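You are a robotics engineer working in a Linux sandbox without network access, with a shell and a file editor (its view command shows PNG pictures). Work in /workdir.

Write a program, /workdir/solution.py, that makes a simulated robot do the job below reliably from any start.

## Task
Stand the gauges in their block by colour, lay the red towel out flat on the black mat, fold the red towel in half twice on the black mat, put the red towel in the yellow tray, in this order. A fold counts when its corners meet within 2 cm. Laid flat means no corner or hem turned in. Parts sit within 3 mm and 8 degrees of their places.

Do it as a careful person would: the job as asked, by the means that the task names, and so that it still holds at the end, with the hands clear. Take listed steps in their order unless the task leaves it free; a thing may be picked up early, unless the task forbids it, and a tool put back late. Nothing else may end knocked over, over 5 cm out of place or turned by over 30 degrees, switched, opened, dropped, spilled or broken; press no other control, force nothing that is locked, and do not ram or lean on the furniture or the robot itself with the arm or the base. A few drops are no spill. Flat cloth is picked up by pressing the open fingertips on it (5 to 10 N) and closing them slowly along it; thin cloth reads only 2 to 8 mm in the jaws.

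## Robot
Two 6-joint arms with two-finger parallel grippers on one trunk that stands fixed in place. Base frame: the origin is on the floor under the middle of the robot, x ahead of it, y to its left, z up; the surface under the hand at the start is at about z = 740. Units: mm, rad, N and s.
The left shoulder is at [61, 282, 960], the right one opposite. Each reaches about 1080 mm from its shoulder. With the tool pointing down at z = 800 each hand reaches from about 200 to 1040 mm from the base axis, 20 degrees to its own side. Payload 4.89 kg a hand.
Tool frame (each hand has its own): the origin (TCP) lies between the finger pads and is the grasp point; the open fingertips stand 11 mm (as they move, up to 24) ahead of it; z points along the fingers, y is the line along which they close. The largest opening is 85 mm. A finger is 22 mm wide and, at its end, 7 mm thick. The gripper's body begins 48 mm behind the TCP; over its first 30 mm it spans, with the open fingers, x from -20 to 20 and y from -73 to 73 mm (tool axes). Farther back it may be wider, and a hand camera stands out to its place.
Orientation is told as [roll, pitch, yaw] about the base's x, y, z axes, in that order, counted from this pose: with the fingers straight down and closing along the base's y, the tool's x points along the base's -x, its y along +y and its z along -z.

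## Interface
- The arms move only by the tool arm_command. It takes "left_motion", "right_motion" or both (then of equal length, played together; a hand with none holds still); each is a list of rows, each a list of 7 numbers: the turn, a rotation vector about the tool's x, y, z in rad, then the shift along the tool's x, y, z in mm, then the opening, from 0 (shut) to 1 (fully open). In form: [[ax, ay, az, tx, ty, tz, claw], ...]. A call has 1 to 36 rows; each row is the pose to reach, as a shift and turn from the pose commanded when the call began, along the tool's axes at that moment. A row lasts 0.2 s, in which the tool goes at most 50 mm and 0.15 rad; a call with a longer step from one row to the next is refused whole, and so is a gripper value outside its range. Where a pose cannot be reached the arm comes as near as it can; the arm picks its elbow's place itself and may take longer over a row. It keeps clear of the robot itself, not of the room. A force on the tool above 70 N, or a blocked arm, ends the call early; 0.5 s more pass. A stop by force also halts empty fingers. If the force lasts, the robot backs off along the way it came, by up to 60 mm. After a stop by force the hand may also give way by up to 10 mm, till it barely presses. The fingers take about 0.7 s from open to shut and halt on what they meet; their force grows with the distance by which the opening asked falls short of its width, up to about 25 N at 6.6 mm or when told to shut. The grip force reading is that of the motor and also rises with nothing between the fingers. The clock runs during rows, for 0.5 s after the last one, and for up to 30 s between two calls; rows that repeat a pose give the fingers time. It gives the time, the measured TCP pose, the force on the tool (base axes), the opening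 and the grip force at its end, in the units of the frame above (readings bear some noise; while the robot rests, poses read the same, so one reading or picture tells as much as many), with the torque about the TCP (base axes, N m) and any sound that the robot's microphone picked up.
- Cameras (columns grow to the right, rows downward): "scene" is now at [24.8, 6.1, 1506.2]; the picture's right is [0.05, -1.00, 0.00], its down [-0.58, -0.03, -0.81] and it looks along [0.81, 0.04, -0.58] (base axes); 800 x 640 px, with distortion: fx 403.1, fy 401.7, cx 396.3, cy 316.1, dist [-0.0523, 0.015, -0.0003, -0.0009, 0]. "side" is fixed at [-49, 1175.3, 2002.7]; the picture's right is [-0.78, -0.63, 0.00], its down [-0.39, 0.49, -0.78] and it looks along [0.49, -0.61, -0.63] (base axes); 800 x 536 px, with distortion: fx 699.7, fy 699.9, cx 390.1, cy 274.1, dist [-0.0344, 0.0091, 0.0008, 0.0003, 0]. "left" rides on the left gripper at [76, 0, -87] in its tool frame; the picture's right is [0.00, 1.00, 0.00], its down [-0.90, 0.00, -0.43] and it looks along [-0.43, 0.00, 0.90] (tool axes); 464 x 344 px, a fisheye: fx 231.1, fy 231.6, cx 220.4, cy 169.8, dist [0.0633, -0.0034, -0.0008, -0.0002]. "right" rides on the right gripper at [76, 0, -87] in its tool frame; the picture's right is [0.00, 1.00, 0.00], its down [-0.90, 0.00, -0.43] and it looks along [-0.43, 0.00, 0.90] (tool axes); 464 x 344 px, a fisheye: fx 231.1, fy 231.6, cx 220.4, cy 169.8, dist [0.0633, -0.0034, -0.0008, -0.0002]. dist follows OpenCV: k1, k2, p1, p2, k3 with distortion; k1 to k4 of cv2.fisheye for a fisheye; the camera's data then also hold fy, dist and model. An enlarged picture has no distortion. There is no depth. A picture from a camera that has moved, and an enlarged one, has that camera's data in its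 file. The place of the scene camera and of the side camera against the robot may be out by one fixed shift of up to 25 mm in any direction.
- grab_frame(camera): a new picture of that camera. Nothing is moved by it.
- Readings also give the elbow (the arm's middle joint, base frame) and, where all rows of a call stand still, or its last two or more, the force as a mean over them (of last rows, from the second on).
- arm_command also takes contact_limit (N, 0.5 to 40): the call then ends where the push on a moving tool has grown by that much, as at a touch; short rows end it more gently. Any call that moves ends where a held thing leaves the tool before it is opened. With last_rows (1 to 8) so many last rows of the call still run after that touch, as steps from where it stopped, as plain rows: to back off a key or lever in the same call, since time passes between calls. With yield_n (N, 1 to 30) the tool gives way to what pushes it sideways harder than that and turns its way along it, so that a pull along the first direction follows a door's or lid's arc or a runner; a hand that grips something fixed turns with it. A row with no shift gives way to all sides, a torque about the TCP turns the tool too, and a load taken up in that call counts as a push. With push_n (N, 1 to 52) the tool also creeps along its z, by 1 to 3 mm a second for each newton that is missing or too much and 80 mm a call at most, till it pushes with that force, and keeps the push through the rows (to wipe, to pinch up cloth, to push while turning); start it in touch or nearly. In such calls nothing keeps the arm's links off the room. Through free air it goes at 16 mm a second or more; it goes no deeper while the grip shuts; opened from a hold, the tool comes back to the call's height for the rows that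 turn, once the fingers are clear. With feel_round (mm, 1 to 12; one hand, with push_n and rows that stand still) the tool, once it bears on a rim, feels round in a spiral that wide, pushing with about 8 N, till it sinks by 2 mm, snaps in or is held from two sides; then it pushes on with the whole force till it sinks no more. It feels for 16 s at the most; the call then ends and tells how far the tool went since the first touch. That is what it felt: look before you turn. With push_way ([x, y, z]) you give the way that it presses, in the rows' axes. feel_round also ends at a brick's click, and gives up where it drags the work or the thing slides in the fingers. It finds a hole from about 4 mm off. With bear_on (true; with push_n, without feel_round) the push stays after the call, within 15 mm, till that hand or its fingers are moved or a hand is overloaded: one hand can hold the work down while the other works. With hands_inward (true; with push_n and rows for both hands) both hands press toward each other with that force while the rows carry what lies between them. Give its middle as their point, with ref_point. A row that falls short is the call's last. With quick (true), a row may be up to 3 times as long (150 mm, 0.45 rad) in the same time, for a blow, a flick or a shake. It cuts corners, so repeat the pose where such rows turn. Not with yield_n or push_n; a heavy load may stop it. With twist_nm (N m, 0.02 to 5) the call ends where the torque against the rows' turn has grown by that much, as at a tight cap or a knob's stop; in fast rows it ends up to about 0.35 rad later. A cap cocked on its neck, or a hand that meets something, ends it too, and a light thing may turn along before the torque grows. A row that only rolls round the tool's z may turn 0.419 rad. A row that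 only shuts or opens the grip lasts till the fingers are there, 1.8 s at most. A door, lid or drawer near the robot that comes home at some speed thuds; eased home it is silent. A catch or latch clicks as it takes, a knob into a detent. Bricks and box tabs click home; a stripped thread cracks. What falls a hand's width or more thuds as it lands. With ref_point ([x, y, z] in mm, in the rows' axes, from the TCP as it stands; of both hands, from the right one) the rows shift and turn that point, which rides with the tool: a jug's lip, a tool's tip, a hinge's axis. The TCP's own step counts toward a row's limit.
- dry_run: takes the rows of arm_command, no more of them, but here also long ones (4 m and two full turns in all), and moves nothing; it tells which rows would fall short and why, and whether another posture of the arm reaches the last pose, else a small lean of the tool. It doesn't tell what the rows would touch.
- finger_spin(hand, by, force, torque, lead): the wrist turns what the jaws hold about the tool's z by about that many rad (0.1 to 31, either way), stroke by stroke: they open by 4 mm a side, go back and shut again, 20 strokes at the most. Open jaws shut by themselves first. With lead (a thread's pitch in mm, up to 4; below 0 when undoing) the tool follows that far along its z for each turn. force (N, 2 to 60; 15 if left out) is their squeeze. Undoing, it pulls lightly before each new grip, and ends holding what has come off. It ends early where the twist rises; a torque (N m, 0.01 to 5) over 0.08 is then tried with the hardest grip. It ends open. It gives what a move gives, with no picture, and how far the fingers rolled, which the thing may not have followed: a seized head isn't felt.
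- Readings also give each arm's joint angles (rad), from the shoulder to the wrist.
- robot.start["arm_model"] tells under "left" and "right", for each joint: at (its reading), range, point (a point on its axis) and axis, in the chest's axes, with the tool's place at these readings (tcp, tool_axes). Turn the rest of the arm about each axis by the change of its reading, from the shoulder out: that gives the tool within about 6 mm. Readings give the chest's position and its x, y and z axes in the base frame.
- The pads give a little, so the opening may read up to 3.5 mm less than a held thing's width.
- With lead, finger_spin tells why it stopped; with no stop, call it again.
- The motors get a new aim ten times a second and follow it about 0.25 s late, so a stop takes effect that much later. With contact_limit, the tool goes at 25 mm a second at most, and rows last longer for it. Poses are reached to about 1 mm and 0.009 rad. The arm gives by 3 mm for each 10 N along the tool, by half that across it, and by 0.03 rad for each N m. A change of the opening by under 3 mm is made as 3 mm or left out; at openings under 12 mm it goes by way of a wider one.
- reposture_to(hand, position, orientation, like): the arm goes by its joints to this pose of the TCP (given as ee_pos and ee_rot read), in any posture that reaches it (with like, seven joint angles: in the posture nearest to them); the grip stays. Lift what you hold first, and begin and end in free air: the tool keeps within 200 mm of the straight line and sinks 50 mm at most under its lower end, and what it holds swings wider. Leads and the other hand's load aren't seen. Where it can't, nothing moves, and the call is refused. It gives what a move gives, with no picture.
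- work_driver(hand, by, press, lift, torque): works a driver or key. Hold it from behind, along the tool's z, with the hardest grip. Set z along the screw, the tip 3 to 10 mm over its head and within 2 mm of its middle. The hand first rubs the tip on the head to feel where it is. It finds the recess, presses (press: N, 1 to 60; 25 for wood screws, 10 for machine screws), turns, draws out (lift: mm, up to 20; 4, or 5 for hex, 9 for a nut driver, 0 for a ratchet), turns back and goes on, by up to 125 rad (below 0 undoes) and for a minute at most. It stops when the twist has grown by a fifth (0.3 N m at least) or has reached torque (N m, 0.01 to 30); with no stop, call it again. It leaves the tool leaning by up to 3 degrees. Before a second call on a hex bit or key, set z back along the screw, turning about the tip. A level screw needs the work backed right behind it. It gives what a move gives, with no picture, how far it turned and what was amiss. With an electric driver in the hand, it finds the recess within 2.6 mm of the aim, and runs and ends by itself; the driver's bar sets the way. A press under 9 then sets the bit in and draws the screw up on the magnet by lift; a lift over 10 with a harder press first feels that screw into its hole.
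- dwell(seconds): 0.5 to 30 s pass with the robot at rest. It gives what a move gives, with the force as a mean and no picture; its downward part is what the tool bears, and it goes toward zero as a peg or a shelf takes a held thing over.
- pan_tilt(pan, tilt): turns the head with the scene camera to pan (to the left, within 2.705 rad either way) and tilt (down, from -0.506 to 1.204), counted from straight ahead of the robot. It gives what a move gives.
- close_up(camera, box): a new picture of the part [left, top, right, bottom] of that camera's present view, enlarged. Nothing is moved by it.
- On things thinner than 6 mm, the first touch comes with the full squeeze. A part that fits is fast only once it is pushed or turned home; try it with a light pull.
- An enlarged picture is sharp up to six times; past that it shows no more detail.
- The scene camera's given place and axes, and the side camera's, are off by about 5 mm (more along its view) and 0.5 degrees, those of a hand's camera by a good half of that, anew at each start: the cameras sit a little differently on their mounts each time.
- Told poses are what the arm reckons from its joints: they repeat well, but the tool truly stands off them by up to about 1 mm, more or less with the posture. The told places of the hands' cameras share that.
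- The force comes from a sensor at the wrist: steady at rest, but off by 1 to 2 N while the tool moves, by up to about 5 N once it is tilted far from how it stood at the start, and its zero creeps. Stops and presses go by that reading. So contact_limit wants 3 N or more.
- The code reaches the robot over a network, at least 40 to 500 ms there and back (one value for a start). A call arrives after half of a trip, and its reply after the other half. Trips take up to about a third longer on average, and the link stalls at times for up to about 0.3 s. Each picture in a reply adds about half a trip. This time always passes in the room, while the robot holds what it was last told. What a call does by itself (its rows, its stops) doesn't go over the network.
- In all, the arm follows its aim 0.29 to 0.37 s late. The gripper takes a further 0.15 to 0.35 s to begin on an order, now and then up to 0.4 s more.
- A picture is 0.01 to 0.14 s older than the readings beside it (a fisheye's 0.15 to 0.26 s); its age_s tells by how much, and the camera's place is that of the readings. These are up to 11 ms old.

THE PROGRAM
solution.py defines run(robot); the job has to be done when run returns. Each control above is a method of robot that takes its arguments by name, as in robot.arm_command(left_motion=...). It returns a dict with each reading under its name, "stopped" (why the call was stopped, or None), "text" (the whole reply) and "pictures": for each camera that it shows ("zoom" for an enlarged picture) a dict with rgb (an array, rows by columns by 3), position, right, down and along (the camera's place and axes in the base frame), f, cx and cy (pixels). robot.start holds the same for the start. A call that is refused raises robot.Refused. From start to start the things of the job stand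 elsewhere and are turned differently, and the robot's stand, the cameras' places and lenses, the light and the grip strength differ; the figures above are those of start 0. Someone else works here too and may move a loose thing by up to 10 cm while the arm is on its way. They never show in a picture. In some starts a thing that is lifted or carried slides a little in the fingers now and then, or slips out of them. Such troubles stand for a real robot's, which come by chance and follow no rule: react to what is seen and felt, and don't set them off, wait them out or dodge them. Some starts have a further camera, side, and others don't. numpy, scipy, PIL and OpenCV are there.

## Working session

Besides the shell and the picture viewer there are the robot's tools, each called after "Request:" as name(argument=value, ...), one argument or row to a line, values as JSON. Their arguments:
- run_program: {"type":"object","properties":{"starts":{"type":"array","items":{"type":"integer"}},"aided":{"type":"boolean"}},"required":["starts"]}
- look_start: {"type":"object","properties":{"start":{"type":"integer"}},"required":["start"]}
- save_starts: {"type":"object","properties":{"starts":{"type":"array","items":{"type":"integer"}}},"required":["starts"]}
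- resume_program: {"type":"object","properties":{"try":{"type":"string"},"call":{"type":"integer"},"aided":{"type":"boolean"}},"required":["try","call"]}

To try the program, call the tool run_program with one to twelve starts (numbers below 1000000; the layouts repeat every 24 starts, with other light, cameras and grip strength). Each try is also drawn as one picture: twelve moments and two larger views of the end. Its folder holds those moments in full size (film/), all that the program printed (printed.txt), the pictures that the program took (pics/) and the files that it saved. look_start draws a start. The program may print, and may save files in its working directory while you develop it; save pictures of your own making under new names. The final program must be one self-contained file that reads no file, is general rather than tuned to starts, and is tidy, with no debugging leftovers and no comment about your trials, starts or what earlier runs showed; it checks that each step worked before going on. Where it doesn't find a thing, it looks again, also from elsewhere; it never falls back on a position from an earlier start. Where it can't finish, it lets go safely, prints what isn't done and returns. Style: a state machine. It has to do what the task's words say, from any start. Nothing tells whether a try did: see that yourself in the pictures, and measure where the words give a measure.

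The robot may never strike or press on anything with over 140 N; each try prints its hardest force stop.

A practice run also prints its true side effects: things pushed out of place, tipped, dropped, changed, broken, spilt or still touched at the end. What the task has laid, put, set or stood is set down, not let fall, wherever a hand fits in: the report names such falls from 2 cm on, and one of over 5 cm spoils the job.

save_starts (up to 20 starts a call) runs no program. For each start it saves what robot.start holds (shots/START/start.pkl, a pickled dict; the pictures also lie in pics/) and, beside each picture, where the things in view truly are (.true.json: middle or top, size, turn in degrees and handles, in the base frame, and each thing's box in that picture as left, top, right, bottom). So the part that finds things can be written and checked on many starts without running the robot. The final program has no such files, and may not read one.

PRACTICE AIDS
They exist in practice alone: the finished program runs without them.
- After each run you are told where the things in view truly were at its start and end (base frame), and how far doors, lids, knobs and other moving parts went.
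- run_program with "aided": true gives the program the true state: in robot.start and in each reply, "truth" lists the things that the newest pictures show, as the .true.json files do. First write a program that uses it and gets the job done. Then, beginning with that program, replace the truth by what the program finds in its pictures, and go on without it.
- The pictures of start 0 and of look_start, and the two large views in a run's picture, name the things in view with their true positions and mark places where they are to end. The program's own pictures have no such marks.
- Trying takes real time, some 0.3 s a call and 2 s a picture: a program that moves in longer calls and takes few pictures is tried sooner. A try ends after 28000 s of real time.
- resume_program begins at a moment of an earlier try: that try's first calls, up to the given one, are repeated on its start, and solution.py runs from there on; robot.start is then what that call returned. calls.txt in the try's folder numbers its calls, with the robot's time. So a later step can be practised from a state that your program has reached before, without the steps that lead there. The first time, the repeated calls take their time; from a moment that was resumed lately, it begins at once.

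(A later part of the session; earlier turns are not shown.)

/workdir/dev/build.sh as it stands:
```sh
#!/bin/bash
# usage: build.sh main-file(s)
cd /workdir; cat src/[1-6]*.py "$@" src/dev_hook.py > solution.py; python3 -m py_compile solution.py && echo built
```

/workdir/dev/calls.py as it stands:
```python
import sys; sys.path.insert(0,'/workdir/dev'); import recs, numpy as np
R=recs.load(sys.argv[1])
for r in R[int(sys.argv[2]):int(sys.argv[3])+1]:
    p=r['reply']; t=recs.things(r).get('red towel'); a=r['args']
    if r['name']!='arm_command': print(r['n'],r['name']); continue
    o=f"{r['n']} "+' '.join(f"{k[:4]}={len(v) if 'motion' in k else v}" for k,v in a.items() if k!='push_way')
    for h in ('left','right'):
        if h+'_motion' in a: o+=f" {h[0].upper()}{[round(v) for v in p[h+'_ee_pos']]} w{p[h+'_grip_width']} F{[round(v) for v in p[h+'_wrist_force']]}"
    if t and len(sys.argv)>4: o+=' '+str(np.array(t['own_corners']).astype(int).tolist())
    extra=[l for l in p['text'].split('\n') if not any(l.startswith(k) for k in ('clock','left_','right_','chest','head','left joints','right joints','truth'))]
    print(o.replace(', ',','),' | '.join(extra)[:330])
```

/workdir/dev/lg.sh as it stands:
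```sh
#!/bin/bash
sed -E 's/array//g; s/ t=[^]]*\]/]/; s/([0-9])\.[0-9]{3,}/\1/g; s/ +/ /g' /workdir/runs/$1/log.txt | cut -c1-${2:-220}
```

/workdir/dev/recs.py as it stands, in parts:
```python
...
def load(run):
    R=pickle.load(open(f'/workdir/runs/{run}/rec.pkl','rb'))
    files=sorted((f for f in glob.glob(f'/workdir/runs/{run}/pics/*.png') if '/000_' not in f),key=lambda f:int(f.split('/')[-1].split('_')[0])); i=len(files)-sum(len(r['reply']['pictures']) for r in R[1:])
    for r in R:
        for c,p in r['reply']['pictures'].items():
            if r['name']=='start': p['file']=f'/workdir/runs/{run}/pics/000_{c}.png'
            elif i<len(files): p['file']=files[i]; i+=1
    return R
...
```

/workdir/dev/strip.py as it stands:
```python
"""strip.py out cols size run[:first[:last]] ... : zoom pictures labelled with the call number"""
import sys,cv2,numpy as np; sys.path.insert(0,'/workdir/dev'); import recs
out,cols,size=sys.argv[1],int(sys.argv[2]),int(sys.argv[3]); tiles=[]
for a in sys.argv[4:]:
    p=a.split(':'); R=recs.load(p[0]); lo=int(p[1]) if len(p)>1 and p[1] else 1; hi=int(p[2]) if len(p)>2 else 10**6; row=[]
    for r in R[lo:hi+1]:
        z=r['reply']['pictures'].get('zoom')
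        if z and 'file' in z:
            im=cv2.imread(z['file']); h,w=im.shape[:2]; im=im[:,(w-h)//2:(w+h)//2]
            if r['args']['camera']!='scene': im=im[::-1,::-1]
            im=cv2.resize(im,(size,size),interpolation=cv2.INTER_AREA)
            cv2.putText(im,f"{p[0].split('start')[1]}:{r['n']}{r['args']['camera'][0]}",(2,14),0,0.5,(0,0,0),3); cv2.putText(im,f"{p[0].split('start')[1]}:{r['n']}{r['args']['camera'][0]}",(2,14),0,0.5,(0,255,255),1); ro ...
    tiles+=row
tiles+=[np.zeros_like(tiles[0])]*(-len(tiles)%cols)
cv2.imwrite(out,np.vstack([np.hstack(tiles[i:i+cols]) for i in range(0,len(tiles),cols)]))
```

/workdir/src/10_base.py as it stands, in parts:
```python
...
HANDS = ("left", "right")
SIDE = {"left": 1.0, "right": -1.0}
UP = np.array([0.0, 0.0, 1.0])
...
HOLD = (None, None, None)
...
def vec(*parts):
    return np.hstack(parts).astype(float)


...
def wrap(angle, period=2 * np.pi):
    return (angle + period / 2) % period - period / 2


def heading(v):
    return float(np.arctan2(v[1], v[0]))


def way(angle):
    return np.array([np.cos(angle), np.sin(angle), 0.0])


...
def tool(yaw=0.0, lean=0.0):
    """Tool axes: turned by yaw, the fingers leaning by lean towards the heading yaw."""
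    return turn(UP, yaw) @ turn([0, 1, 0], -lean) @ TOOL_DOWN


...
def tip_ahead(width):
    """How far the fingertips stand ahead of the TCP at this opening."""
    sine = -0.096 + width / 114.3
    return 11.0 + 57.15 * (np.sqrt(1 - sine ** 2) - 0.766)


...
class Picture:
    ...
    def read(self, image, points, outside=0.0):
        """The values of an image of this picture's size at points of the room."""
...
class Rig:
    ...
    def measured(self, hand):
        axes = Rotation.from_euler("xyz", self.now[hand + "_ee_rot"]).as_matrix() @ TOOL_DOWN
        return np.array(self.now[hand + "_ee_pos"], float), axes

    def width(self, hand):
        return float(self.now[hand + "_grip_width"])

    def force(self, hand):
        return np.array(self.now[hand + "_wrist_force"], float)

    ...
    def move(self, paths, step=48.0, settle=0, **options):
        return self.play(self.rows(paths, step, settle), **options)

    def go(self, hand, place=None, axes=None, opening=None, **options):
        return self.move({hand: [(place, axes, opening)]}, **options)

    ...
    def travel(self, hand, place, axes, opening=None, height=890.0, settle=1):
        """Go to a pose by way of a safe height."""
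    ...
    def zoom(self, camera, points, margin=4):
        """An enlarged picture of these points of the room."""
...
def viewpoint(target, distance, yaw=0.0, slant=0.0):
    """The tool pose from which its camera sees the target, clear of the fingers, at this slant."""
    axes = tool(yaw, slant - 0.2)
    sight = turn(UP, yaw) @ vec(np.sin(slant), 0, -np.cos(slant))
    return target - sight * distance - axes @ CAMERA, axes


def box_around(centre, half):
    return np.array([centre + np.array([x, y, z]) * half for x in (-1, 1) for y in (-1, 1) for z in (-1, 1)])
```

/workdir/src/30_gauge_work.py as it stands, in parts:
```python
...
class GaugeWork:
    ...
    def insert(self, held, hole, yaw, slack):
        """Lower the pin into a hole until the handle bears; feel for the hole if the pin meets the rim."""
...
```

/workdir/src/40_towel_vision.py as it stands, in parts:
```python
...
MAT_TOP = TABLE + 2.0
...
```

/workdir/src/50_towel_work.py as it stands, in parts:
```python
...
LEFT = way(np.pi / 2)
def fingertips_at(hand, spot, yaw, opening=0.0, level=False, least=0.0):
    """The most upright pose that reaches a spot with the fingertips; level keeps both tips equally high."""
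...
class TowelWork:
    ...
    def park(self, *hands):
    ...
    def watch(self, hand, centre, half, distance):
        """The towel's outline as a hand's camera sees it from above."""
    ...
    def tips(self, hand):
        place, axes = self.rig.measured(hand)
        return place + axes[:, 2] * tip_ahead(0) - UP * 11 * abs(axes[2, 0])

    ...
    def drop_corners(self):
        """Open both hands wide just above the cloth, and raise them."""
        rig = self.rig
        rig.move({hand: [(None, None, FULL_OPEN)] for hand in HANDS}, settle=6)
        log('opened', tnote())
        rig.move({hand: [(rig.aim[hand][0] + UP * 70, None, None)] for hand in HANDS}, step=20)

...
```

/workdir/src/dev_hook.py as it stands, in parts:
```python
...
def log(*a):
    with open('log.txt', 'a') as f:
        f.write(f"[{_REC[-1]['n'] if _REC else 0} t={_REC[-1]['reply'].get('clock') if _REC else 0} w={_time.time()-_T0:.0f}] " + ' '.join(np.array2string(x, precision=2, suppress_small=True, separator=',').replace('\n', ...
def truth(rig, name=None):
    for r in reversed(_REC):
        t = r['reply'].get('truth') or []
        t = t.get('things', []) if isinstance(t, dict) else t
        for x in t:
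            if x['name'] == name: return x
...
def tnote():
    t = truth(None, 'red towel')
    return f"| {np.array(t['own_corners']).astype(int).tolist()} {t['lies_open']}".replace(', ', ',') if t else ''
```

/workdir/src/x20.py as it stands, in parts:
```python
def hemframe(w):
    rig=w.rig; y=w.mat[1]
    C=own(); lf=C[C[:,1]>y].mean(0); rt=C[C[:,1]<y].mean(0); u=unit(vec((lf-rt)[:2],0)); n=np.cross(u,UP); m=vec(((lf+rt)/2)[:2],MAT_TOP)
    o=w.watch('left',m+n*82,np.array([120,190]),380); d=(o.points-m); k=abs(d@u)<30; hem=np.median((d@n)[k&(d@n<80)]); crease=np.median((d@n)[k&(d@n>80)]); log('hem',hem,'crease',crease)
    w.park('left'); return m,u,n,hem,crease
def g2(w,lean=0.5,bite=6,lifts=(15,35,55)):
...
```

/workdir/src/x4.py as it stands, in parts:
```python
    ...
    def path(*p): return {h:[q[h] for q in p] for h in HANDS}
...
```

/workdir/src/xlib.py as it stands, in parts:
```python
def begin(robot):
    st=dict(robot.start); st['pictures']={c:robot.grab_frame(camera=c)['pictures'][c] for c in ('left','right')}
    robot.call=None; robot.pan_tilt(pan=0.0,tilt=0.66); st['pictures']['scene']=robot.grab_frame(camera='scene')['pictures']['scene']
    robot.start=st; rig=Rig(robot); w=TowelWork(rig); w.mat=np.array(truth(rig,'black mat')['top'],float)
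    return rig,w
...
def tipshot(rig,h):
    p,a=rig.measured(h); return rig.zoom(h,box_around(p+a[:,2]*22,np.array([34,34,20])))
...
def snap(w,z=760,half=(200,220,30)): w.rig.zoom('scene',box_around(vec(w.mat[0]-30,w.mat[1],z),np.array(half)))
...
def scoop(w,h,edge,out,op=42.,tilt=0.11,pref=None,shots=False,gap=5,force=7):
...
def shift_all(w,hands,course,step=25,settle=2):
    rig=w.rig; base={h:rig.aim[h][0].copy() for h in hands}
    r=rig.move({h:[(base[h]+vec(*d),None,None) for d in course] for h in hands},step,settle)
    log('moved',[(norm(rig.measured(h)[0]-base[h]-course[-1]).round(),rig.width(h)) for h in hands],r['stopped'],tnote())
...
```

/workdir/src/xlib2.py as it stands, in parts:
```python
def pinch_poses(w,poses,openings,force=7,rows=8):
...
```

View /workdir/dev/v.png

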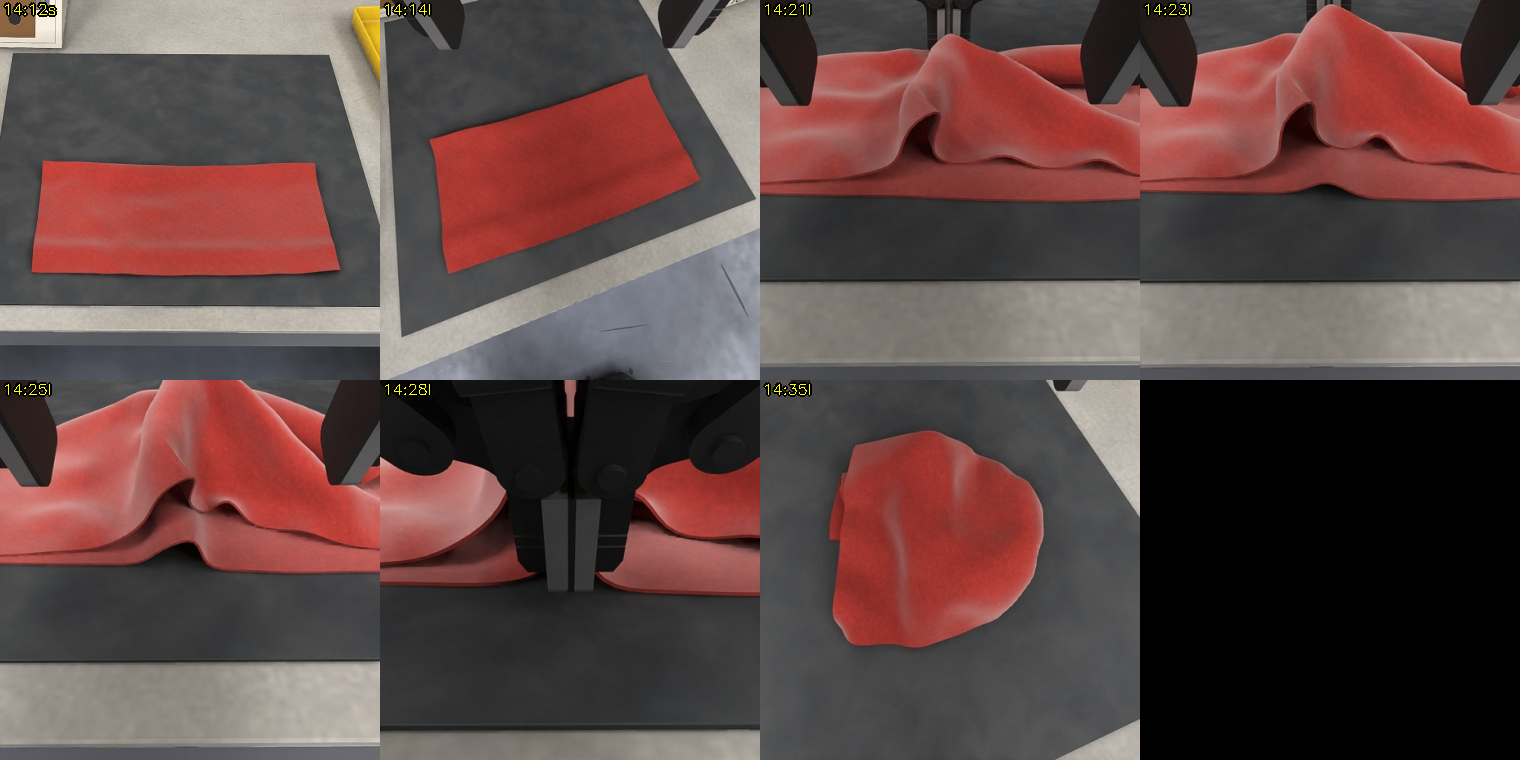

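```bash
cd /workdir
python3 - <<'E'
s=open('/workdir/src/x20.py').read()
open('/workdir/src/xlib2.py','a').write(s[:s.index('def g2(')])
E
cat > src/x21.py <<'E'
def h2(w,lean=0.5,bite=4,push=15,inset=13):
    rig=w.rig; y=w.mat[1]; m,u,n,hem,crease=hemframe(w)
    A='right' if y<30 else 'left'; B='left' if A=='right' else 'right'; ya=heading(n)
    ab=tool(ya,lean); aa=tool(ya+SIDE[B]*np.pi)
    pb=m+n*(hem+bite)+UP*2-ab[:,2]*tip_ahead(56)-ab[:,0]*11
    p=pb+n*12+UP*2-ab[:,2]*3
    rig.travel(B,p,ab,56.,height=860,settle=2)
    rig.move({B:[HOLD]*6+[(p+n*push,None,None)]},step=4,settle=2,push_n=4); rig.aim[B]=(rig.measured(B)[0],ab); log('pushed',rig.force(B),rig.aim[B][0]-p,tnote())
    rig.move({B:[(rig.aim[B][0]+UP*15,None,None),(pb-ab[:,2]*50,None,None)]},step=15,settle=1); rig.zoom(B,box_around(m+UP*10,np.array([40,70,30]))); log('lifted',tnote())
    poses={B:(pb,ab),A:(m+n*(crease-inset)+UP*4-aa[:,2]*tip_ahead(60),aa)}
    pinch_poses(w,poses,{A:60.,B:56.}); tipshot(rig,B); tipshot(rig,A)
    shift_all(w,HANDS,[UP*90,UP*168])
    shift_all(w,HANDS,[-u*d+UP*(z-925) for d,z in ((-40,925),(-40,925),(-40,880),(20,820),(85,772),(120,760))])
    w.drop_corners(); w.park(*HANDS); log('fold2',tnote())
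    w.watch('left',vec(truth(None,'red towel')['centre'][:2],MAT_TOP),np.array([110,110]),300)
def run(robot):
    rig,w=begin(robot); w.park(*HANDS); h2(w)
E
dev/build.sh src/xlib.py src/xlib2.py src/x21.py
```

```text
built
```

Request:
resume_program(
  try="024_start14",
  call=98,
  aided=true,
)

```text
start 14: the program ran to its end; ended at 345 s after 23 calls; force stops 0; side effects: none; picture: runs/025_start14/film.png
truly, at the start (base frame, mm): red pin gauge middle [717.0, 318.0, 750.0], turned -177.0 degrees; orange pin gauge middle [807.0, 220.0, 774.0], turned -90.0 degrees; yellow pin gauge middle [670.0, 206.0, 770.0], turned -164.0 degrees; green pin gauge middle [848.0, 299.0, 770.0], turned -2.0 degrees; blue pin gauge middle [670.0, 351.0, 770.0], turned -129.0 degrees; black pin gauge middle [847.0, 239.0, 770.0], turned 3.0 degrees; red towel middle [739.0, -459.0, 759.0], its own corners [[736.0, -489.0, 741.0], [766.0, -545.0, 762.0], [738.0, -514.0, 766.0], [676.0, -359.0, 741.0]], 24% lying open; black mat top [850.0, -70.0, 742.0], turned -90.0 degrees; towel tray top [1039.0, -463.0, 744.0], turned -86.0 degrees
truly, at the end (base frame, mm): red pin gauge middle [717.0, 318.0, 750.0], turned -177.0 degrees; orange pin gauge middle [807.0, 220.0, 774.0], turned -90.0 degrees; yellow pin gauge middle [670.0, 206.0, 770.0], turned -164.0 degrees; green pin gauge middle [848.0, 299.0, 770.0], turned -2.0 degrees; blue pin gauge middle [670.0, 351.0, 770.0], turned -129.0 degrees; black pin gauge middle [847.0, 239.0, 770.0], turned 3.0 degrees; red towel middle [786.0, -108.0, 756.0], its own corners [[721.0, -48.0, 743.0], [688.0, -45.0, 743.0], [692.0, -46.0, 745.0], [770.0, -101.0, 747.0]], 26% lying open; black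 mat top [850.0, -70.0, 742.0], turned -90.0 degrees; towel tray top [1039.0, -463.0, 744.0], turned -86.0 degrees; grey drip stand middle [780.0, 270.0, 752.0], turned -90.0 degrees
```

```bash
cd /workdir && dev/lg.sh 025_start14 200; python3 dev/strip.py dev/v.png 4 380 025_start14:7
```

```text
[6] outline 0.52 [([834.0, 100.0], 0.8, [170, 280]), ([839.0, -239.0], 1.2, [270, 170]), ([669.0, -238.0], 1.0, [170, 310]), ([666.0, 97.0], 1.1, [320, 170])] | [[679,93,743],[672,94,743],[674,-232,74
[6] hem -12.00 crease 156.93
[9] pushed [-0.2, 0.1, 0.4] [16.26, 1.16,-3.64] | [[680,93,743],[673,91,743],[672,-228,746],[675,-230,745]] 0.5
[11] lifted | [[679,93,743],[673,91,743],[673,-229,747],[676,-230,745]] 0.5
[12] above [np.float64(0), np.float64(2)]
[13] closed [(1.7, ([-0.5, -1.5, 7.4]), ([679, -70, 742])), (2.0, ([0.1, 0.3, 6.9]), ([821, -70, 743]))] None
[14] pinched [1.7, 2.0] | [[684,90,743],[685,75,745],[683,-215,749],[680,-225,755]] 0.46
[17] moved [(np.float64(1.0), 1.7), (np.float64(1.0), 2.0)] None | [[721,-41,743],[688,-62,786],[688,-68,780],[746,-123,745]] 0.13
[18] moved [(np.float64(1.0), 1.7), (np.float64(0.0), 2.0)] None | [[722,-49,745],[688,-45,743],[692,-46,743],[770,-101,745]] 0.25
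[19] opened | [[721,-48,743],[688,-45,743],[692,-46,745],[771,-101,748]] 0.25
[21] fold2 | [[721,-48,743],[688,-45,743],[692,-46,745],[770,-101,747]] 0.26
[23] outline 0.29 [([679.0, -206.0], 0.8, [160, 160]), ([862.0, -29.0], 1.0, [50, 60]), ([680.0, -43.0], 1.2, [160, 150]), ([857.0, -192.0], 5.0, [120, 40]), ([842.0, -210.0], 4.3, [30, 150])] | [[721
```

View /workdir/dev/v.png

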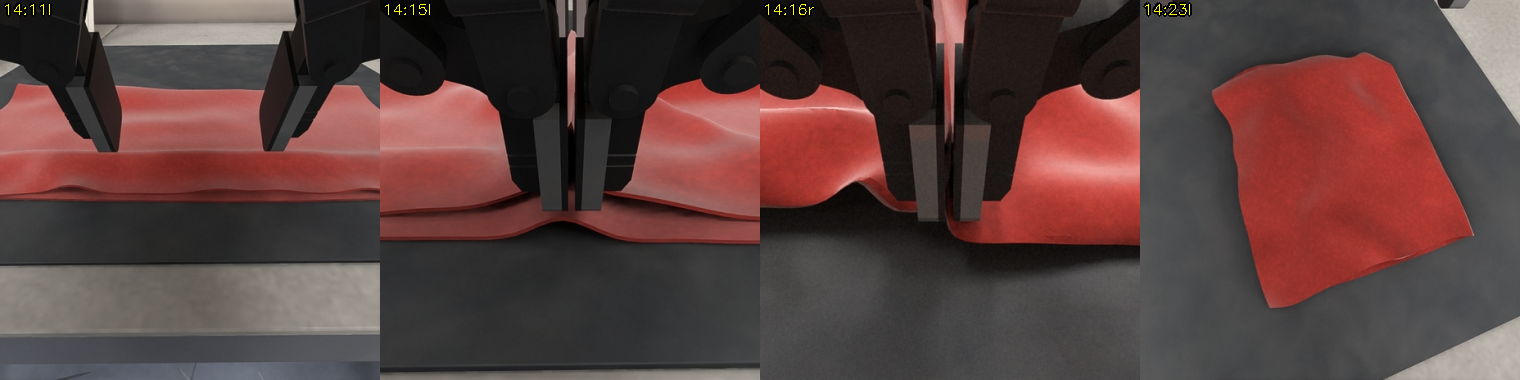

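```bash
cd /workdir && python3 dev/calls.py 025_start14 8 10; cat > src/x22.py <<'E'
def edge_pose(spot,yaw,lean,op):
    a=tool(yaw,lean); return spot-a[:,2]*tip_ahead(op)-a[:,0]*11,a
def k2(w,lean=0.5,start=-7,push=17,inset=13,shots=True):
    rig=w.rig; y=w.mat[1]; m,u,n,hem,crease=hemframe(w)
    A='right' if y<30 else 'left'; B='left' if A=='right' else 'right'; ya=heading(n); aa=tool(ya+SIDE[B]*np.pi)
    e=m+n*(hem+start)+UP*7; p,a=edge_pose(e,ya,0,56)
    rig.travel(B,p,a,56.,height=860,settle=2)
    rig.move({B:[HOLD]*7+[(p+n*push,None,None)]},step=4,settle=1,push_n=6,bear_on=True); rig.aim[B]=(rig.measured(B)[0],a); log('pushed',rig.force(B),rig.aim[B][0]-p,tnote())
    if shots: rig.zoom(B,box_around(m+UP*10,np.array([40,60,30])))
    e=e+rig.aim[B][0]-p
    rig.move({B:[(*edge_pose(e,ya,l,56),None) for l in np.linspace(0,lean,7)[1:]]},settle=2,push_n=6,bear_on=True); ab=tool(ya,lean); rig.aim[B]=(rig.measured(B)[0],ab); log('rocked',rig.force(B),rig.aim[B][0]-edge_pose(e,ya,lean,56)[0],tnote())
    if shots: rig.zoom(B,box_around(m+UP*10,np.array([40,60,30])))
    pa=m+n*(crease-inset)+UP*4-aa[:,2]*tip_ahead(60); rig.travel(A,pa+UP*3,aa,60.,height=880,settle=2)
    op={A:60.,B:56.}
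    r=rig.move({h:[(None,None,op[h]*s) for s in vec(1,1,1,1,1,1,1,np.linspace(1,0,9)[1:],0,0,0)] for h in HANDS},push_n=7)
    log('closed',[(rig.width(h),rig.force(h),w.tips(h)) for h in (B,A)],r['stopped'])
    for h in HANDS: rig.aim[h]=(rig.measured(h)[0],rig.aim[h][1])
    shift_all(w,HANDS,[UP*15],step=10); tipshot(rig,B); tipshot(rig,A)
    shift_all(w,HANDS,[UP*90,UP*168])
    shift_all(w,HANDS,[-u*d+UP*(z-925) for d,z in ((-40,925),(-40,925),(-40,880),(20,820),(85,772),(120,760))])
    w.drop_corners(); w.park(*HANDS); log('fold2',tnote())
    w.watch('left',vec(truth(None,'red towel')['centre'][:2],MAT_TOP),np.array([110,110]),300)
def run(robot):
    rig,w=begin(robot); w.park(*HANDS); k2(w)
E
dev/build.sh src/xlib.py src/xlib2.py src/x22.py
```

```text
8 left=17 L[678,-68,770] w56.0 F[0,0,0] 
9 left=12 push=4 L[694,-68,768] w56.0 F[0,0,0] 
10 left=6 L[643,-69,810] w56.0 F[0,0,0] 
built
```

Request:
resume_program(
  try="024_start14",
  call=98,
  aided=true,
)

```text
start 14: the program ran to its end; ended at 342 s after 24 calls; force stops 0; side effects: none; picture: runs/026_start14/film.png
truly, at the start (base frame, mm): red pin gauge middle [717.0, 318.0, 750.0], turned -177.0 degrees; orange pin gauge middle [807.0, 220.0, 774.0], turned -90.0 degrees; yellow pin gauge middle [670.0, 206.0, 770.0], turned -164.0 degrees; green pin gauge middle [848.0, 299.0, 770.0], turned -2.0 degrees; blue pin gauge middle [670.0, 351.0, 770.0], turned -129.0 degrees; black pin gauge middle [847.0, 239.0, 770.0], turned 3.0 degrees; red towel middle [739.0, -459.0, 759.0], its own corners [[736.0, -489.0, 741.0], [766.0, -545.0, 762.0], [738.0, -514.0, 766.0], [676.0, -359.0, 741.0]], 24% lying open; black mat top [850.0, -70.0, 742.0], turned -90.0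 degrees; towel tray top [1039.0, -463.0, 744.0], turned -86.0 degrees
truly, at the end (base frame, mm): red pin gauge middle [717.0, 318.0, 750.0], turned -177.0 degrees; orange pin gauge middle [807.0, 220.0, 774.0], turned -90.0 degrees; yellow pin gauge middle [670.0, 206.0, 770.0], turned -164.0 degrees; green pin gauge middle [848.0, 299.0, 770.0], turned -2.0 degrees; blue pin gauge middle [670.0, 351.0, 770.0], turned -129.0 degrees; black pin gauge middle [847.0, 239.0, 770.0], turned 3.0 degrees; red towel middle [776.0, -106.0, 758.0], its own corners [[745.0, -6.0, 743.0], [686.0, -48.0, 743.0], [681.0, -61.0, 743.0], [759.0, -119.0, 744.0]], 28% lying open; black mat top [850.0, -70.0, 742.0], turned -90.0 degrees; towel tray top [1039.0, -463.0, 744.0], turned -86.0 degrees; grey drip stand middle [780.0, 270.0, 752.0], turned -90.0 degrees
```

```bash
cd /workdir && dev/lg.sh 026_start14 200 | tail -n +3; python3 dev/strip.py dev/v.png 5 310 026_start14:7
```

```text
[9] pushed [-3. ,-0.9, 5.3] [17.3 , 0.33,-4.55] | [[679,93,743],[672,92,743],[672,-229,744],[675,-230,743]] 0.5
[11] rocked [-1. , 0.2, 7.3] [ 0.82,-0.13,-1.76] | [[679,93,743],[672,92,743],[672,-229,744],[675,-230,743]] 0.5
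[14] closed [(33.9, ([-0.7, 0.9, 1.9]), ([685, -66, 741])), (45.6, ([-0.6, 0.4, -0.1]), ([821, -69, 742]))] stopped in row 10 (right hand): the held thing left the tool; the commanded pose is now the 
[15] moved [(np.float64(1.0), 1.7), (np.float64(1.0), 1.7)] None | [[679,87,743],[677,81,743],[671,-213,750],[678,-227,751]] 0.48
[18] moved [(np.float64(1.0), 1.7), (np.float64(1.0), 1.7)] None | [[740,-2,743],[697,-73,773],[675,-78,771],[749,-133,753]] 0.15
[19] moved [(np.float64(1.0), 2.0), (np.float64(1.0), 1.7)] None | [[745,-6,743],[686,-48,743],[681,-62,743],[759,-119,744]] 0.27
[20] opened | [[745,-6,743],[686,-48,743],[681,-61,743],[759,-119,744]] 0.28
[22] fold2 | [[745,-6,743],[686,-48,743],[681,-61,743],[759,-119,744]] 0.28
[24] outline 0.30 [([868.0, -34.0], 1.8, [40, 80]), ([673.0, -205.0], 1.1, [160, 140]), ([742.0, -3.0], 1.0, [50, 100]), ([843.0, -195.0], 2.6, [120, 90]), ([691.0, -40.0], 5.1, [40, 30]), ([672.0, -5
```

View /workdir/dev/v.png

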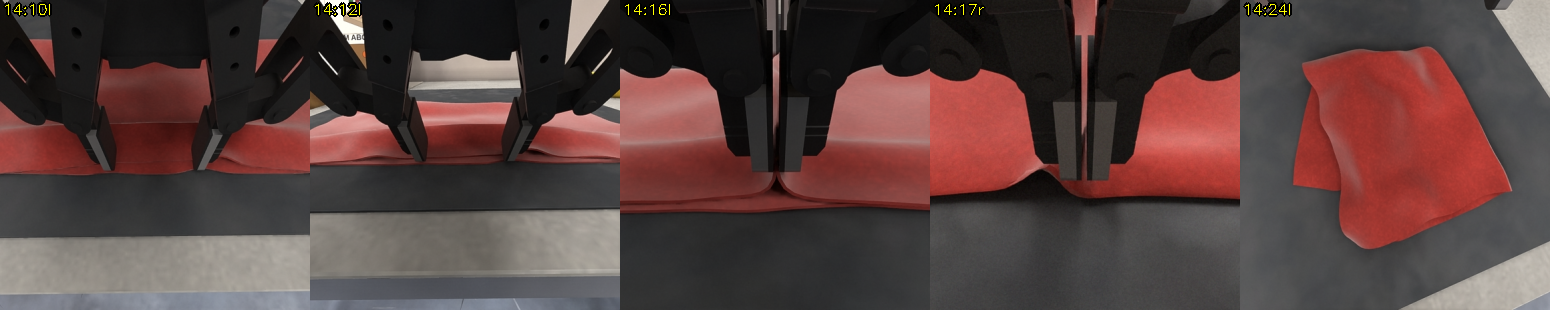

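```bash
cd /workdir && python3 - <<'E'
import sys,cv2,numpy as np; sys.path.insert(0,'dev'); import recs
R=recs.load('026_start14'); t=[]
for n in (10,12):
    im=cv2.imread(R[n]['reply']['pictures']['zoom']['file'])[::-1,::-1]; h,w=im.shape[:2]; print(h,w)
    t.append(cv2.resize(im[int(h*.36):int(h*.64),int(w*.2):int(w*.8)],(1400,int(1400*h*.28/(w*.6)))))
cv2.imwrite('dev/v.png',np.vstack(t))
E
python3 dev/calls.py 026_start14 8 15
```

```text
464 464
464 464
8 left=17 L[668,-68,767] w56.0 F[0,0,0] 
9 left=13 push=6 bear=True L[684,-68,764] w56.3 F[-3,-1,5] 
10 close_up
11 left=8 push=6 bear=True L[674,-68,765] w56.3 F[-1,0,7] 
12 close_up
13 righ=29 R[821,-70,768] w59.9 F[-1,0,0] 
14 left=18 righ=18 push=7 L[674,-67,768] w33.9 F[-1,1,2] R[821,-70,766] w45.6 F[-1,0,0] stopped in row 10 (right hand): the held thing left the tool; the commanded pose is now the measured one
15 left=4 righ=4 L[674,-67,782] w1.7 F[0,0,0] R[822,-70,781] w1.7 F[-1,0,0] 
```

View /workdir/dev/v.png

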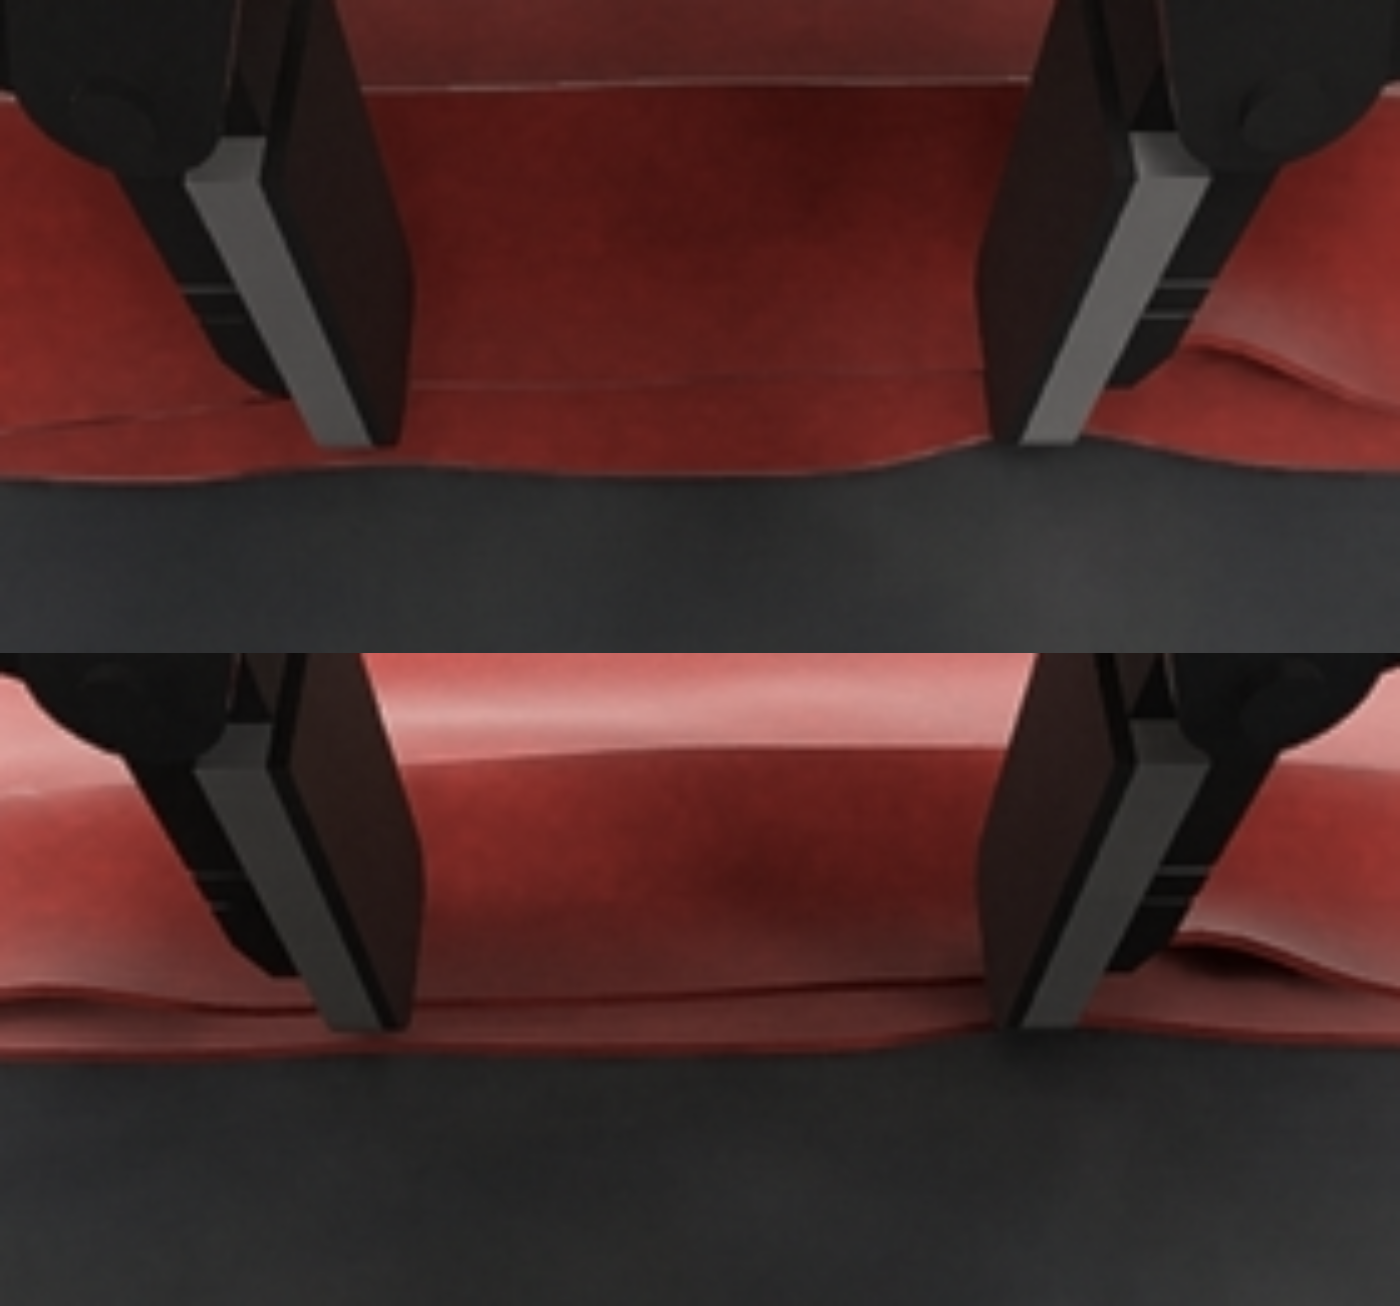

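```bash
cd /workdir && cat > src/x22.py <<'E'
def edge_pose(spot,yaw,lean,op):
    a=tool(yaw,lean); return spot-a[:,2]*tip_ahead(op)-a[:,0]*11*np.sign(lean+1e-6)+way(yaw)*(22 if lean<0 else 0),a
def close_on(w,op,force=7):
    rig=w.rig; axes={h:rig.aim[h][1] for h in op}
    for i in range(3):
        r=rig.move({h:[(None,None,op[h]*s) for s in vec(1,1,1,1,1,1,1,np.linspace(1,0,9)[1:],0,0,0)] for h in op},push_n=force)
        log('closed',[(rig.width(h),rig.force(h),w.tips(h)) for h in op],r['stopped'])
        for h in op: rig.aim[h]=(rig.measured(h)[0],axes[h])
        if not r['stopped']: break
        op={h:rig.width(h) for h in op}; rig.opening.update(op)
def k2(w,lean=0.5,start=-10,push=22,inset=13,shots=True):
    rig=w.rig; y=w.mat[1]; m,u,n,hem,crease=hemframe(w); hem+=5; crease+=2
    A='right' if y<30 else 'left'; B='left' if A=='right' else 'right'; ya=heading(n); aa=tool(ya+SIDE[B]*np.pi)
    e=m+n*(hem+start)+UP*6; p,a=edge_pose(e,ya,-0.25,56)
    rig.travel(B,p,a,56.,height=860,settle=2)
    rig.move({B:[HOLD]*7+[(p+n*push,None,None)]},step=4,settle=1,push_n=6,bear_on=True); rig.aim[B]=(rig.measured(B)[0],a); log('pushed',rig.force(B),rig.aim[B][0]-p,tnote())
    if shots: rig.zoom(B,box_around(m+UP*10,np.array([30,40,20])))
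    e=e+rig.aim[B][0]-p
    rig.move({B:[(*edge_pose(e,ya,l,56),None) for l in (-.125,0,.125,.25,.375,.5)]},settle=2,push_n=6,bear_on=True); ab=tool(ya,lean); rig.aim[B]=(rig.measured(B)[0],ab); log('rocked',rig.force(B),rig.aim[B][0]-edge_pose(e,ya,lean,56)[0],tnote())
    if shots: rig.zoom(B,box_around(m+UP*10,np.array([30,40,20])))
    pa=m+n*(crease-inset)+UP*4-aa[:,2]*tip_ahead(60); rig.travel(A,pa+UP*3,aa,60.,height=880,settle=2)
    close_on(w,{B:56.,A:60.})
    shift_all(w,HANDS,[UP*15],step=10); tipshot(rig,B); tipshot(rig,A)
    shift_all(w,HANDS,[UP*90,UP*168])
    shift_all(w,HANDS,[-u*d+UP*(z-925) for d,z in ((-40,925),(-40,925),(-40,880),(20,820),(85,772),(120,760))])
    w.drop_corners(); w.park(*HANDS); log('fold2',tnote())
    w.watch('left',vec(truth(None,'red towel')['centre'][:2],MAT_TOP),np.array([110,110]),300)
def run(robot):
    rig,w=begin(robot); w.park(*HANDS); k2(w)
E
dev/build.sh src/xlib.py src/xlib2.py src/x22.py
```

```text
built
```

Request:
resume_program(
  try="024_start14",
  call=98,
  aided=true,
)

```text
start 14: the program ran to its end; ended at 347 s after 24 calls; force stops 0; side effects: none; picture: runs/027_start14/film.png
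truly, at the start (base frame, mm): red pin gauge middle [717.0, 318.0, 750.0], turned -177.0 degrees; orange pin gauge middle [807.0, 220.0, 774.0], turned -90.0 degrees; yellow pin gauge middle [670.0, 206.0, 770.0], turned -164.0 degrees; green pin gauge middle [848.0, 299.0, 770.0], turned -2.0 degrees; blue pin gauge middle [670.0, 351.0, 770.0], turned -129.0 degrees; black pin gauge middle [847.0, 239.0, 770.0], turned 3.0 degrees; red towel middle [739.0, -459.0, 759.0], its own corners [[736.0, -489.0, 741.0], [766.0, -545.0, 762.0], [738.0, -514.0, 766.0], [676.0, -359.0, 741.0]], 24% lying open; black mat top [850.0, -70.0, 742.0], turned -90.0 degrees; towel tray top [1039.0, -463.0, 744.0], turned -86.0 degrees
truly, at the end (base frame, mm): red pin gauge middle [717.0, 318.0, 750.0], turned -177.0 degrees; orange pin gauge middle [807.0, 220.0, 774.0], turned -90.0 degrees; yellow pin gauge middle [670.0, 206.0, 770.0], turned -164.0 degrees; green pin gauge middle [848.0, 299.0, 770.0], turned -2.0 degrees; blue pin gauge middle [670.0, 351.0, 770.0], turned -129.0 degrees; black pin gauge middle [847.0, 239.0, 770.0], turned 3.0 degrees; red towel middle [754.0, -123.0, 749.0], its own corners [[682.0, -42.0, 743.0], [683.0, -44.0, 745.0], [676.0, -59.0, 743.0], [675.0, -49.0, 744.0]], 26% lying open; black mat top [850.0, -70.0, 742.0], turned -90.0 degrees; towel tray top [1039.0, -463.0, 744.0], turned -86.0 degrees; grey drip stand middle [780.0, 270.0, 752.0], turned -90.0 degrees
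```

```bash
cd /workdir && dev/lg.sh 027_start14 200 | tail -n +3; python3 dev/strip.py dev/v.png 3 460 027_start14:7
```

```text
[9] pushed [-6.2, 0.3, 9.6] [19.27, 0.25,-4.16] | [[679,91,743],[671,90,743],[672,-228,745],[675,-230,744]] 0.49
[11] rocked [-2.2,-0.9, 7.8] [ 2.34,-0.65,-0.85] | [[679,90,743],[671,90,743],[672,-228,745],[675,-230,744]] 0.48
[14] closed [(3.6, ([0.2, 1.3, 7.7]), ([690 , -68, 742])), (6.4, ([-2. , -0.4, 8.4]), ([823, -69, 743]))] None
[15] moved [(np.float64(4.0), 3.1), (np.float64(5.0), 2.0)] None | [[680,79,743],[682,74,745],[673,-205,749],[670,-209,749]] 0.44
[18] moved [(np.float64(1.0), 3.1), (np.float64(1.0), 2.0)] None | [[685,-64,774],[690,-56,785],[684,-77,782],[676,-79,779]] 0.1
[19] moved [(np.float64(0.0), 3.1), (np.float64(0.0), 2.0)] None | [[682,-42,743],[683,-45,745],[676,-59,743],[675,-50,744]] 0.25
[20] opened | [[682,-42,743],[683,-44,745],[676,-59,743],[675,-49,744]] 0.25
[22] fold2 | [[682,-42,743],[683,-44,745],[676,-59,743],[675,-49,744]] 0.26
[24] outline 0.27 [([847.0, -41.0], 0.6, [170, 140]), ([679.0, -214.0], 1.4, [150, 100]), ([671.0, -50.0], 2.8, [140, 20]), ([830.0, -202.0], 3.4, [70, 140])] | [[682,-42,743],[683,-44,745],[676,-59,7
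```

View /workdir/dev/v.png

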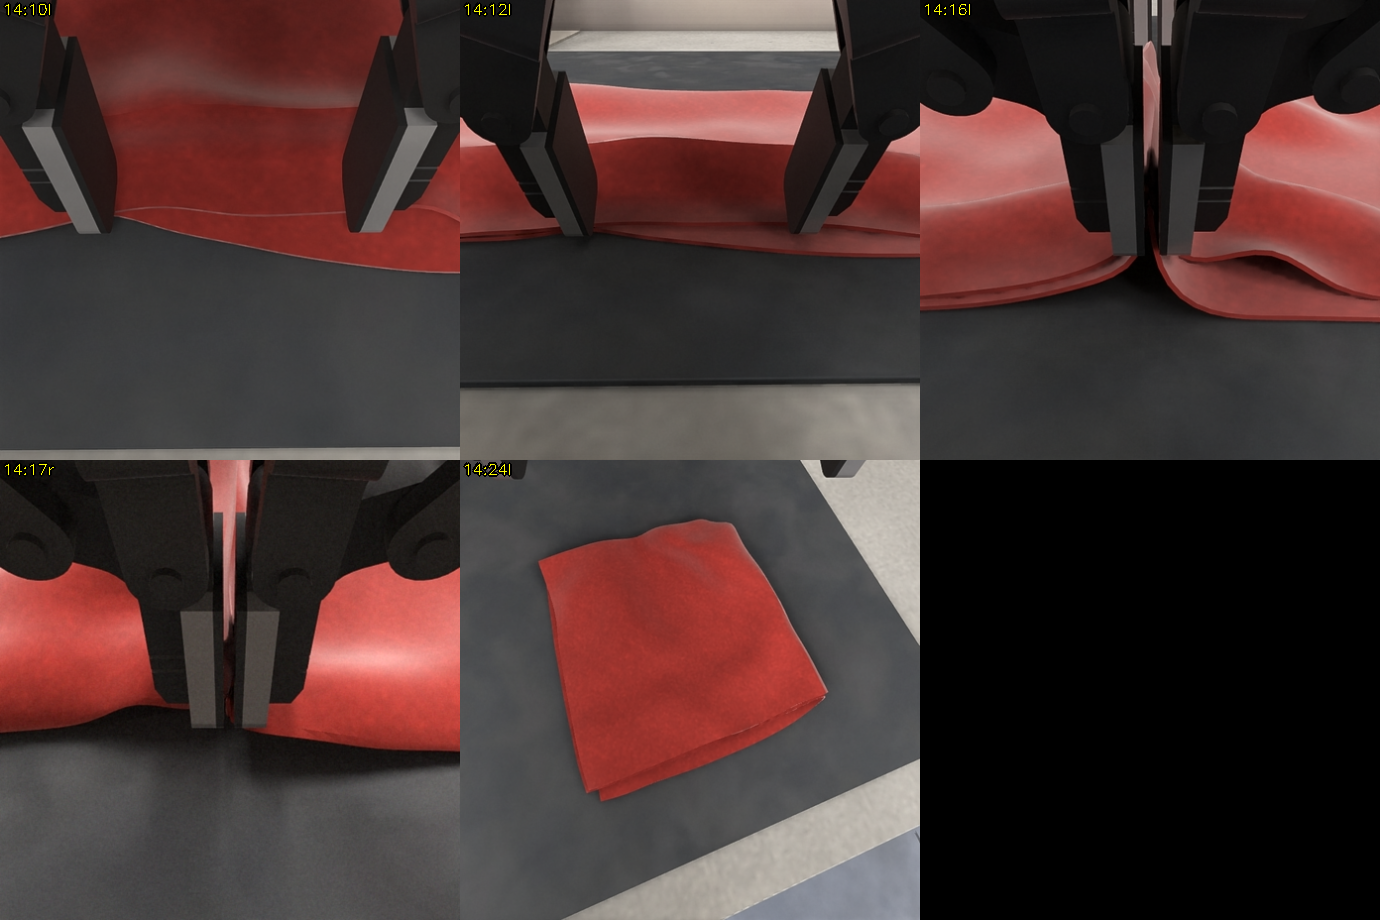

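```bash
cd /workdir
python3 - <<'E'
s=open('/workdir/src/x22.py').read()
open('/workdir/src/xlib2.py','a').write(s[:s.index('def run(')])
E
cat > src/x23.py <<'E'
def t1(w,op=46.,tilt=0.13):
    rig=w.rig; h='right'; T=truth(None,'towel tray'); tc=np.array(T['top'],float); d=way(-np.pi/2+wrap(np.radians(T['yaw']),np.pi/2))
    c=vec(truth(None,'red towel')['centre'][:2],MAT_TOP); o=w.watch('left',c,np.array([110,110]),300); w.park('left')
    q=o.points-o.middle; k=(q[:,1]<0)&(abs(q[:,0])<45); out=-LEFT; edge=o.middle+out*np.median(q[k]@out); log('edge',edge)
    scoop(w,h,edge,out,op,tilt,pref=0.,shots=True,gap=5)
    p=w.tips(h); w.yaw[h]=0.
    def at(s,z,yaw): return (*fingertips_at(h,vec(s[:2],z),yaw),None)
    rig.move({h:[at(p+LEFT*20,800,0),at(p+LEFT*50,850,0),at(p+LEFT*60,905,0)]},step=20,settle=3); snap(w,830,(130,130,100)); log('hanging',rig.width(h),tnote())
    y=heading(d)+np.pi/2
    rig.move({h:[at(tc-d*85,935,y)]*4+[at(tc-d*s,z,y) for s,z in ((85,880),(45,835),(15,785),(-45,765))]},step=20,settle=2); log('laid',rig.width(h),tnote())
    rig.zoom('scene',box_around(tc,np.array([150,150,50])))
    rig.go(h,opening=70.,settle=6); rig.go(h,rig.aim[h][0]+UP*90,step=20); log('done',tnote())
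    p,a=viewpoint(tc,330,0,0.5); rig.travel(h,p,a,85.,settle=2); rig.zoom(h,box_around(tc,np.array([130,130,0])))
def run(robot):
    rig,w=begin(robot); w.park(*HANDS); t1(w)
E
dev/build.sh src/xlib.py src/xlib2.py src/x23.py
```

```text
built
```

Request:
resume_program(
  try="027_start14",
  call=120,
  aided=true,
)

```text
start 14: the program ran to its end; ended at 392 s after 23 calls; force stops 0; side effects: none; picture: runs/028_start14/film.png
truly, at the start (base frame, mm): red pin gauge middle [717.0, 318.0, 750.0], turned -177.0 degrees; orange pin gauge middle [807.0, 220.0, 774.0], turned -90.0 degrees; yellow pin gauge middle [670.0, 206.0, 770.0], turned -164.0 degrees; green pin gauge middle [848.0, 299.0, 770.0], turned -2.0 degrees; blue pin gauge middle [670.0, 351.0, 770.0], turned -129.0 degrees; black pin gauge middle [847.0, 239.0, 770.0], turned 3.0 degrees; red towel middle [739.0, -459.0, 759.0], its own corners [[736.0, -489.0, 741.0], [766.0, -545.0, 762.0], [738.0, -514.0, 766.0], [676.0, -359.0, 741.0]], 24% lying open; black mat top [850.0, -70.0, 742.0], turned -90.0 degrees; towel tray top [1039.0, -463.0, 744.0], turned -86.0 degrees
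truly, at the end (base frame, mm): red pin gauge middle [717.0, 318.0, 750.0], turned -177.0 degrees; orange pin gauge middle [807.0, 220.0, 774.0], turned -90.0 degrees; yellow pin gauge middle [670.0, 206.0, 770.0], turned -164.0 degrees; green pin gauge middle [848.0, 299.0, 770.0], turned -2.0 degrees; blue pin gauge middle [670.0, 351.0, 770.0], turned -129.0 degrees; black pin gauge middle [847.0, 239.0, 770.0], turned 3.0 degrees; red towel middle [1047.0, -453.0, 755.0], its own corners [[1004.0, -354.0, 745.0], [1002.0, -359.0, 750.0], [981.0, -379.0, 745.0], [1007.0, -359.0, 746.0]], 25% lying open; black mat top [850.0, -70.0, 742.0], turned -90.0 degrees; towel tray top [1039.0, -463.0, 744.0], turned -86.0 degrees; yellow tray middle [1039.0, -463.0, 755.0], turned -86.0 degrees; grey drip stand middle [780.0, 270.0, 752.0], turned -90.0 degrees
```

```bash
cd /workdir && dev/lg.sh 028_start14 200 | tail -n +2; python3 dev/strip.py dev/v.png 3 460 028_start14:7
```

```text
[7] edge [ 756.18,-211. , 743. ]
[9] pressed 745.06 [-2.8,-1.5, 6.3] [-0.14, 0. ,-0.04]
[13] scooped 2.00 None | [[683,-43,743],[684,-44,745],[676,-59,743],[676,-49,743]] 0.23
[16] hanging 2.00 | [[701,-81,743],[709,-85,756],[686,-112,759],[693,-101,743]] 0.08
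[18] laid 2.00 | [[1005,-355,745],[1002,-360,751],[981,-379,745],[1007,-359,748]] 0.24
[21] done | [[1004,-354,745],[1002,-359,750],[981,-379,745],[1007,-359,746]] 0.25
```

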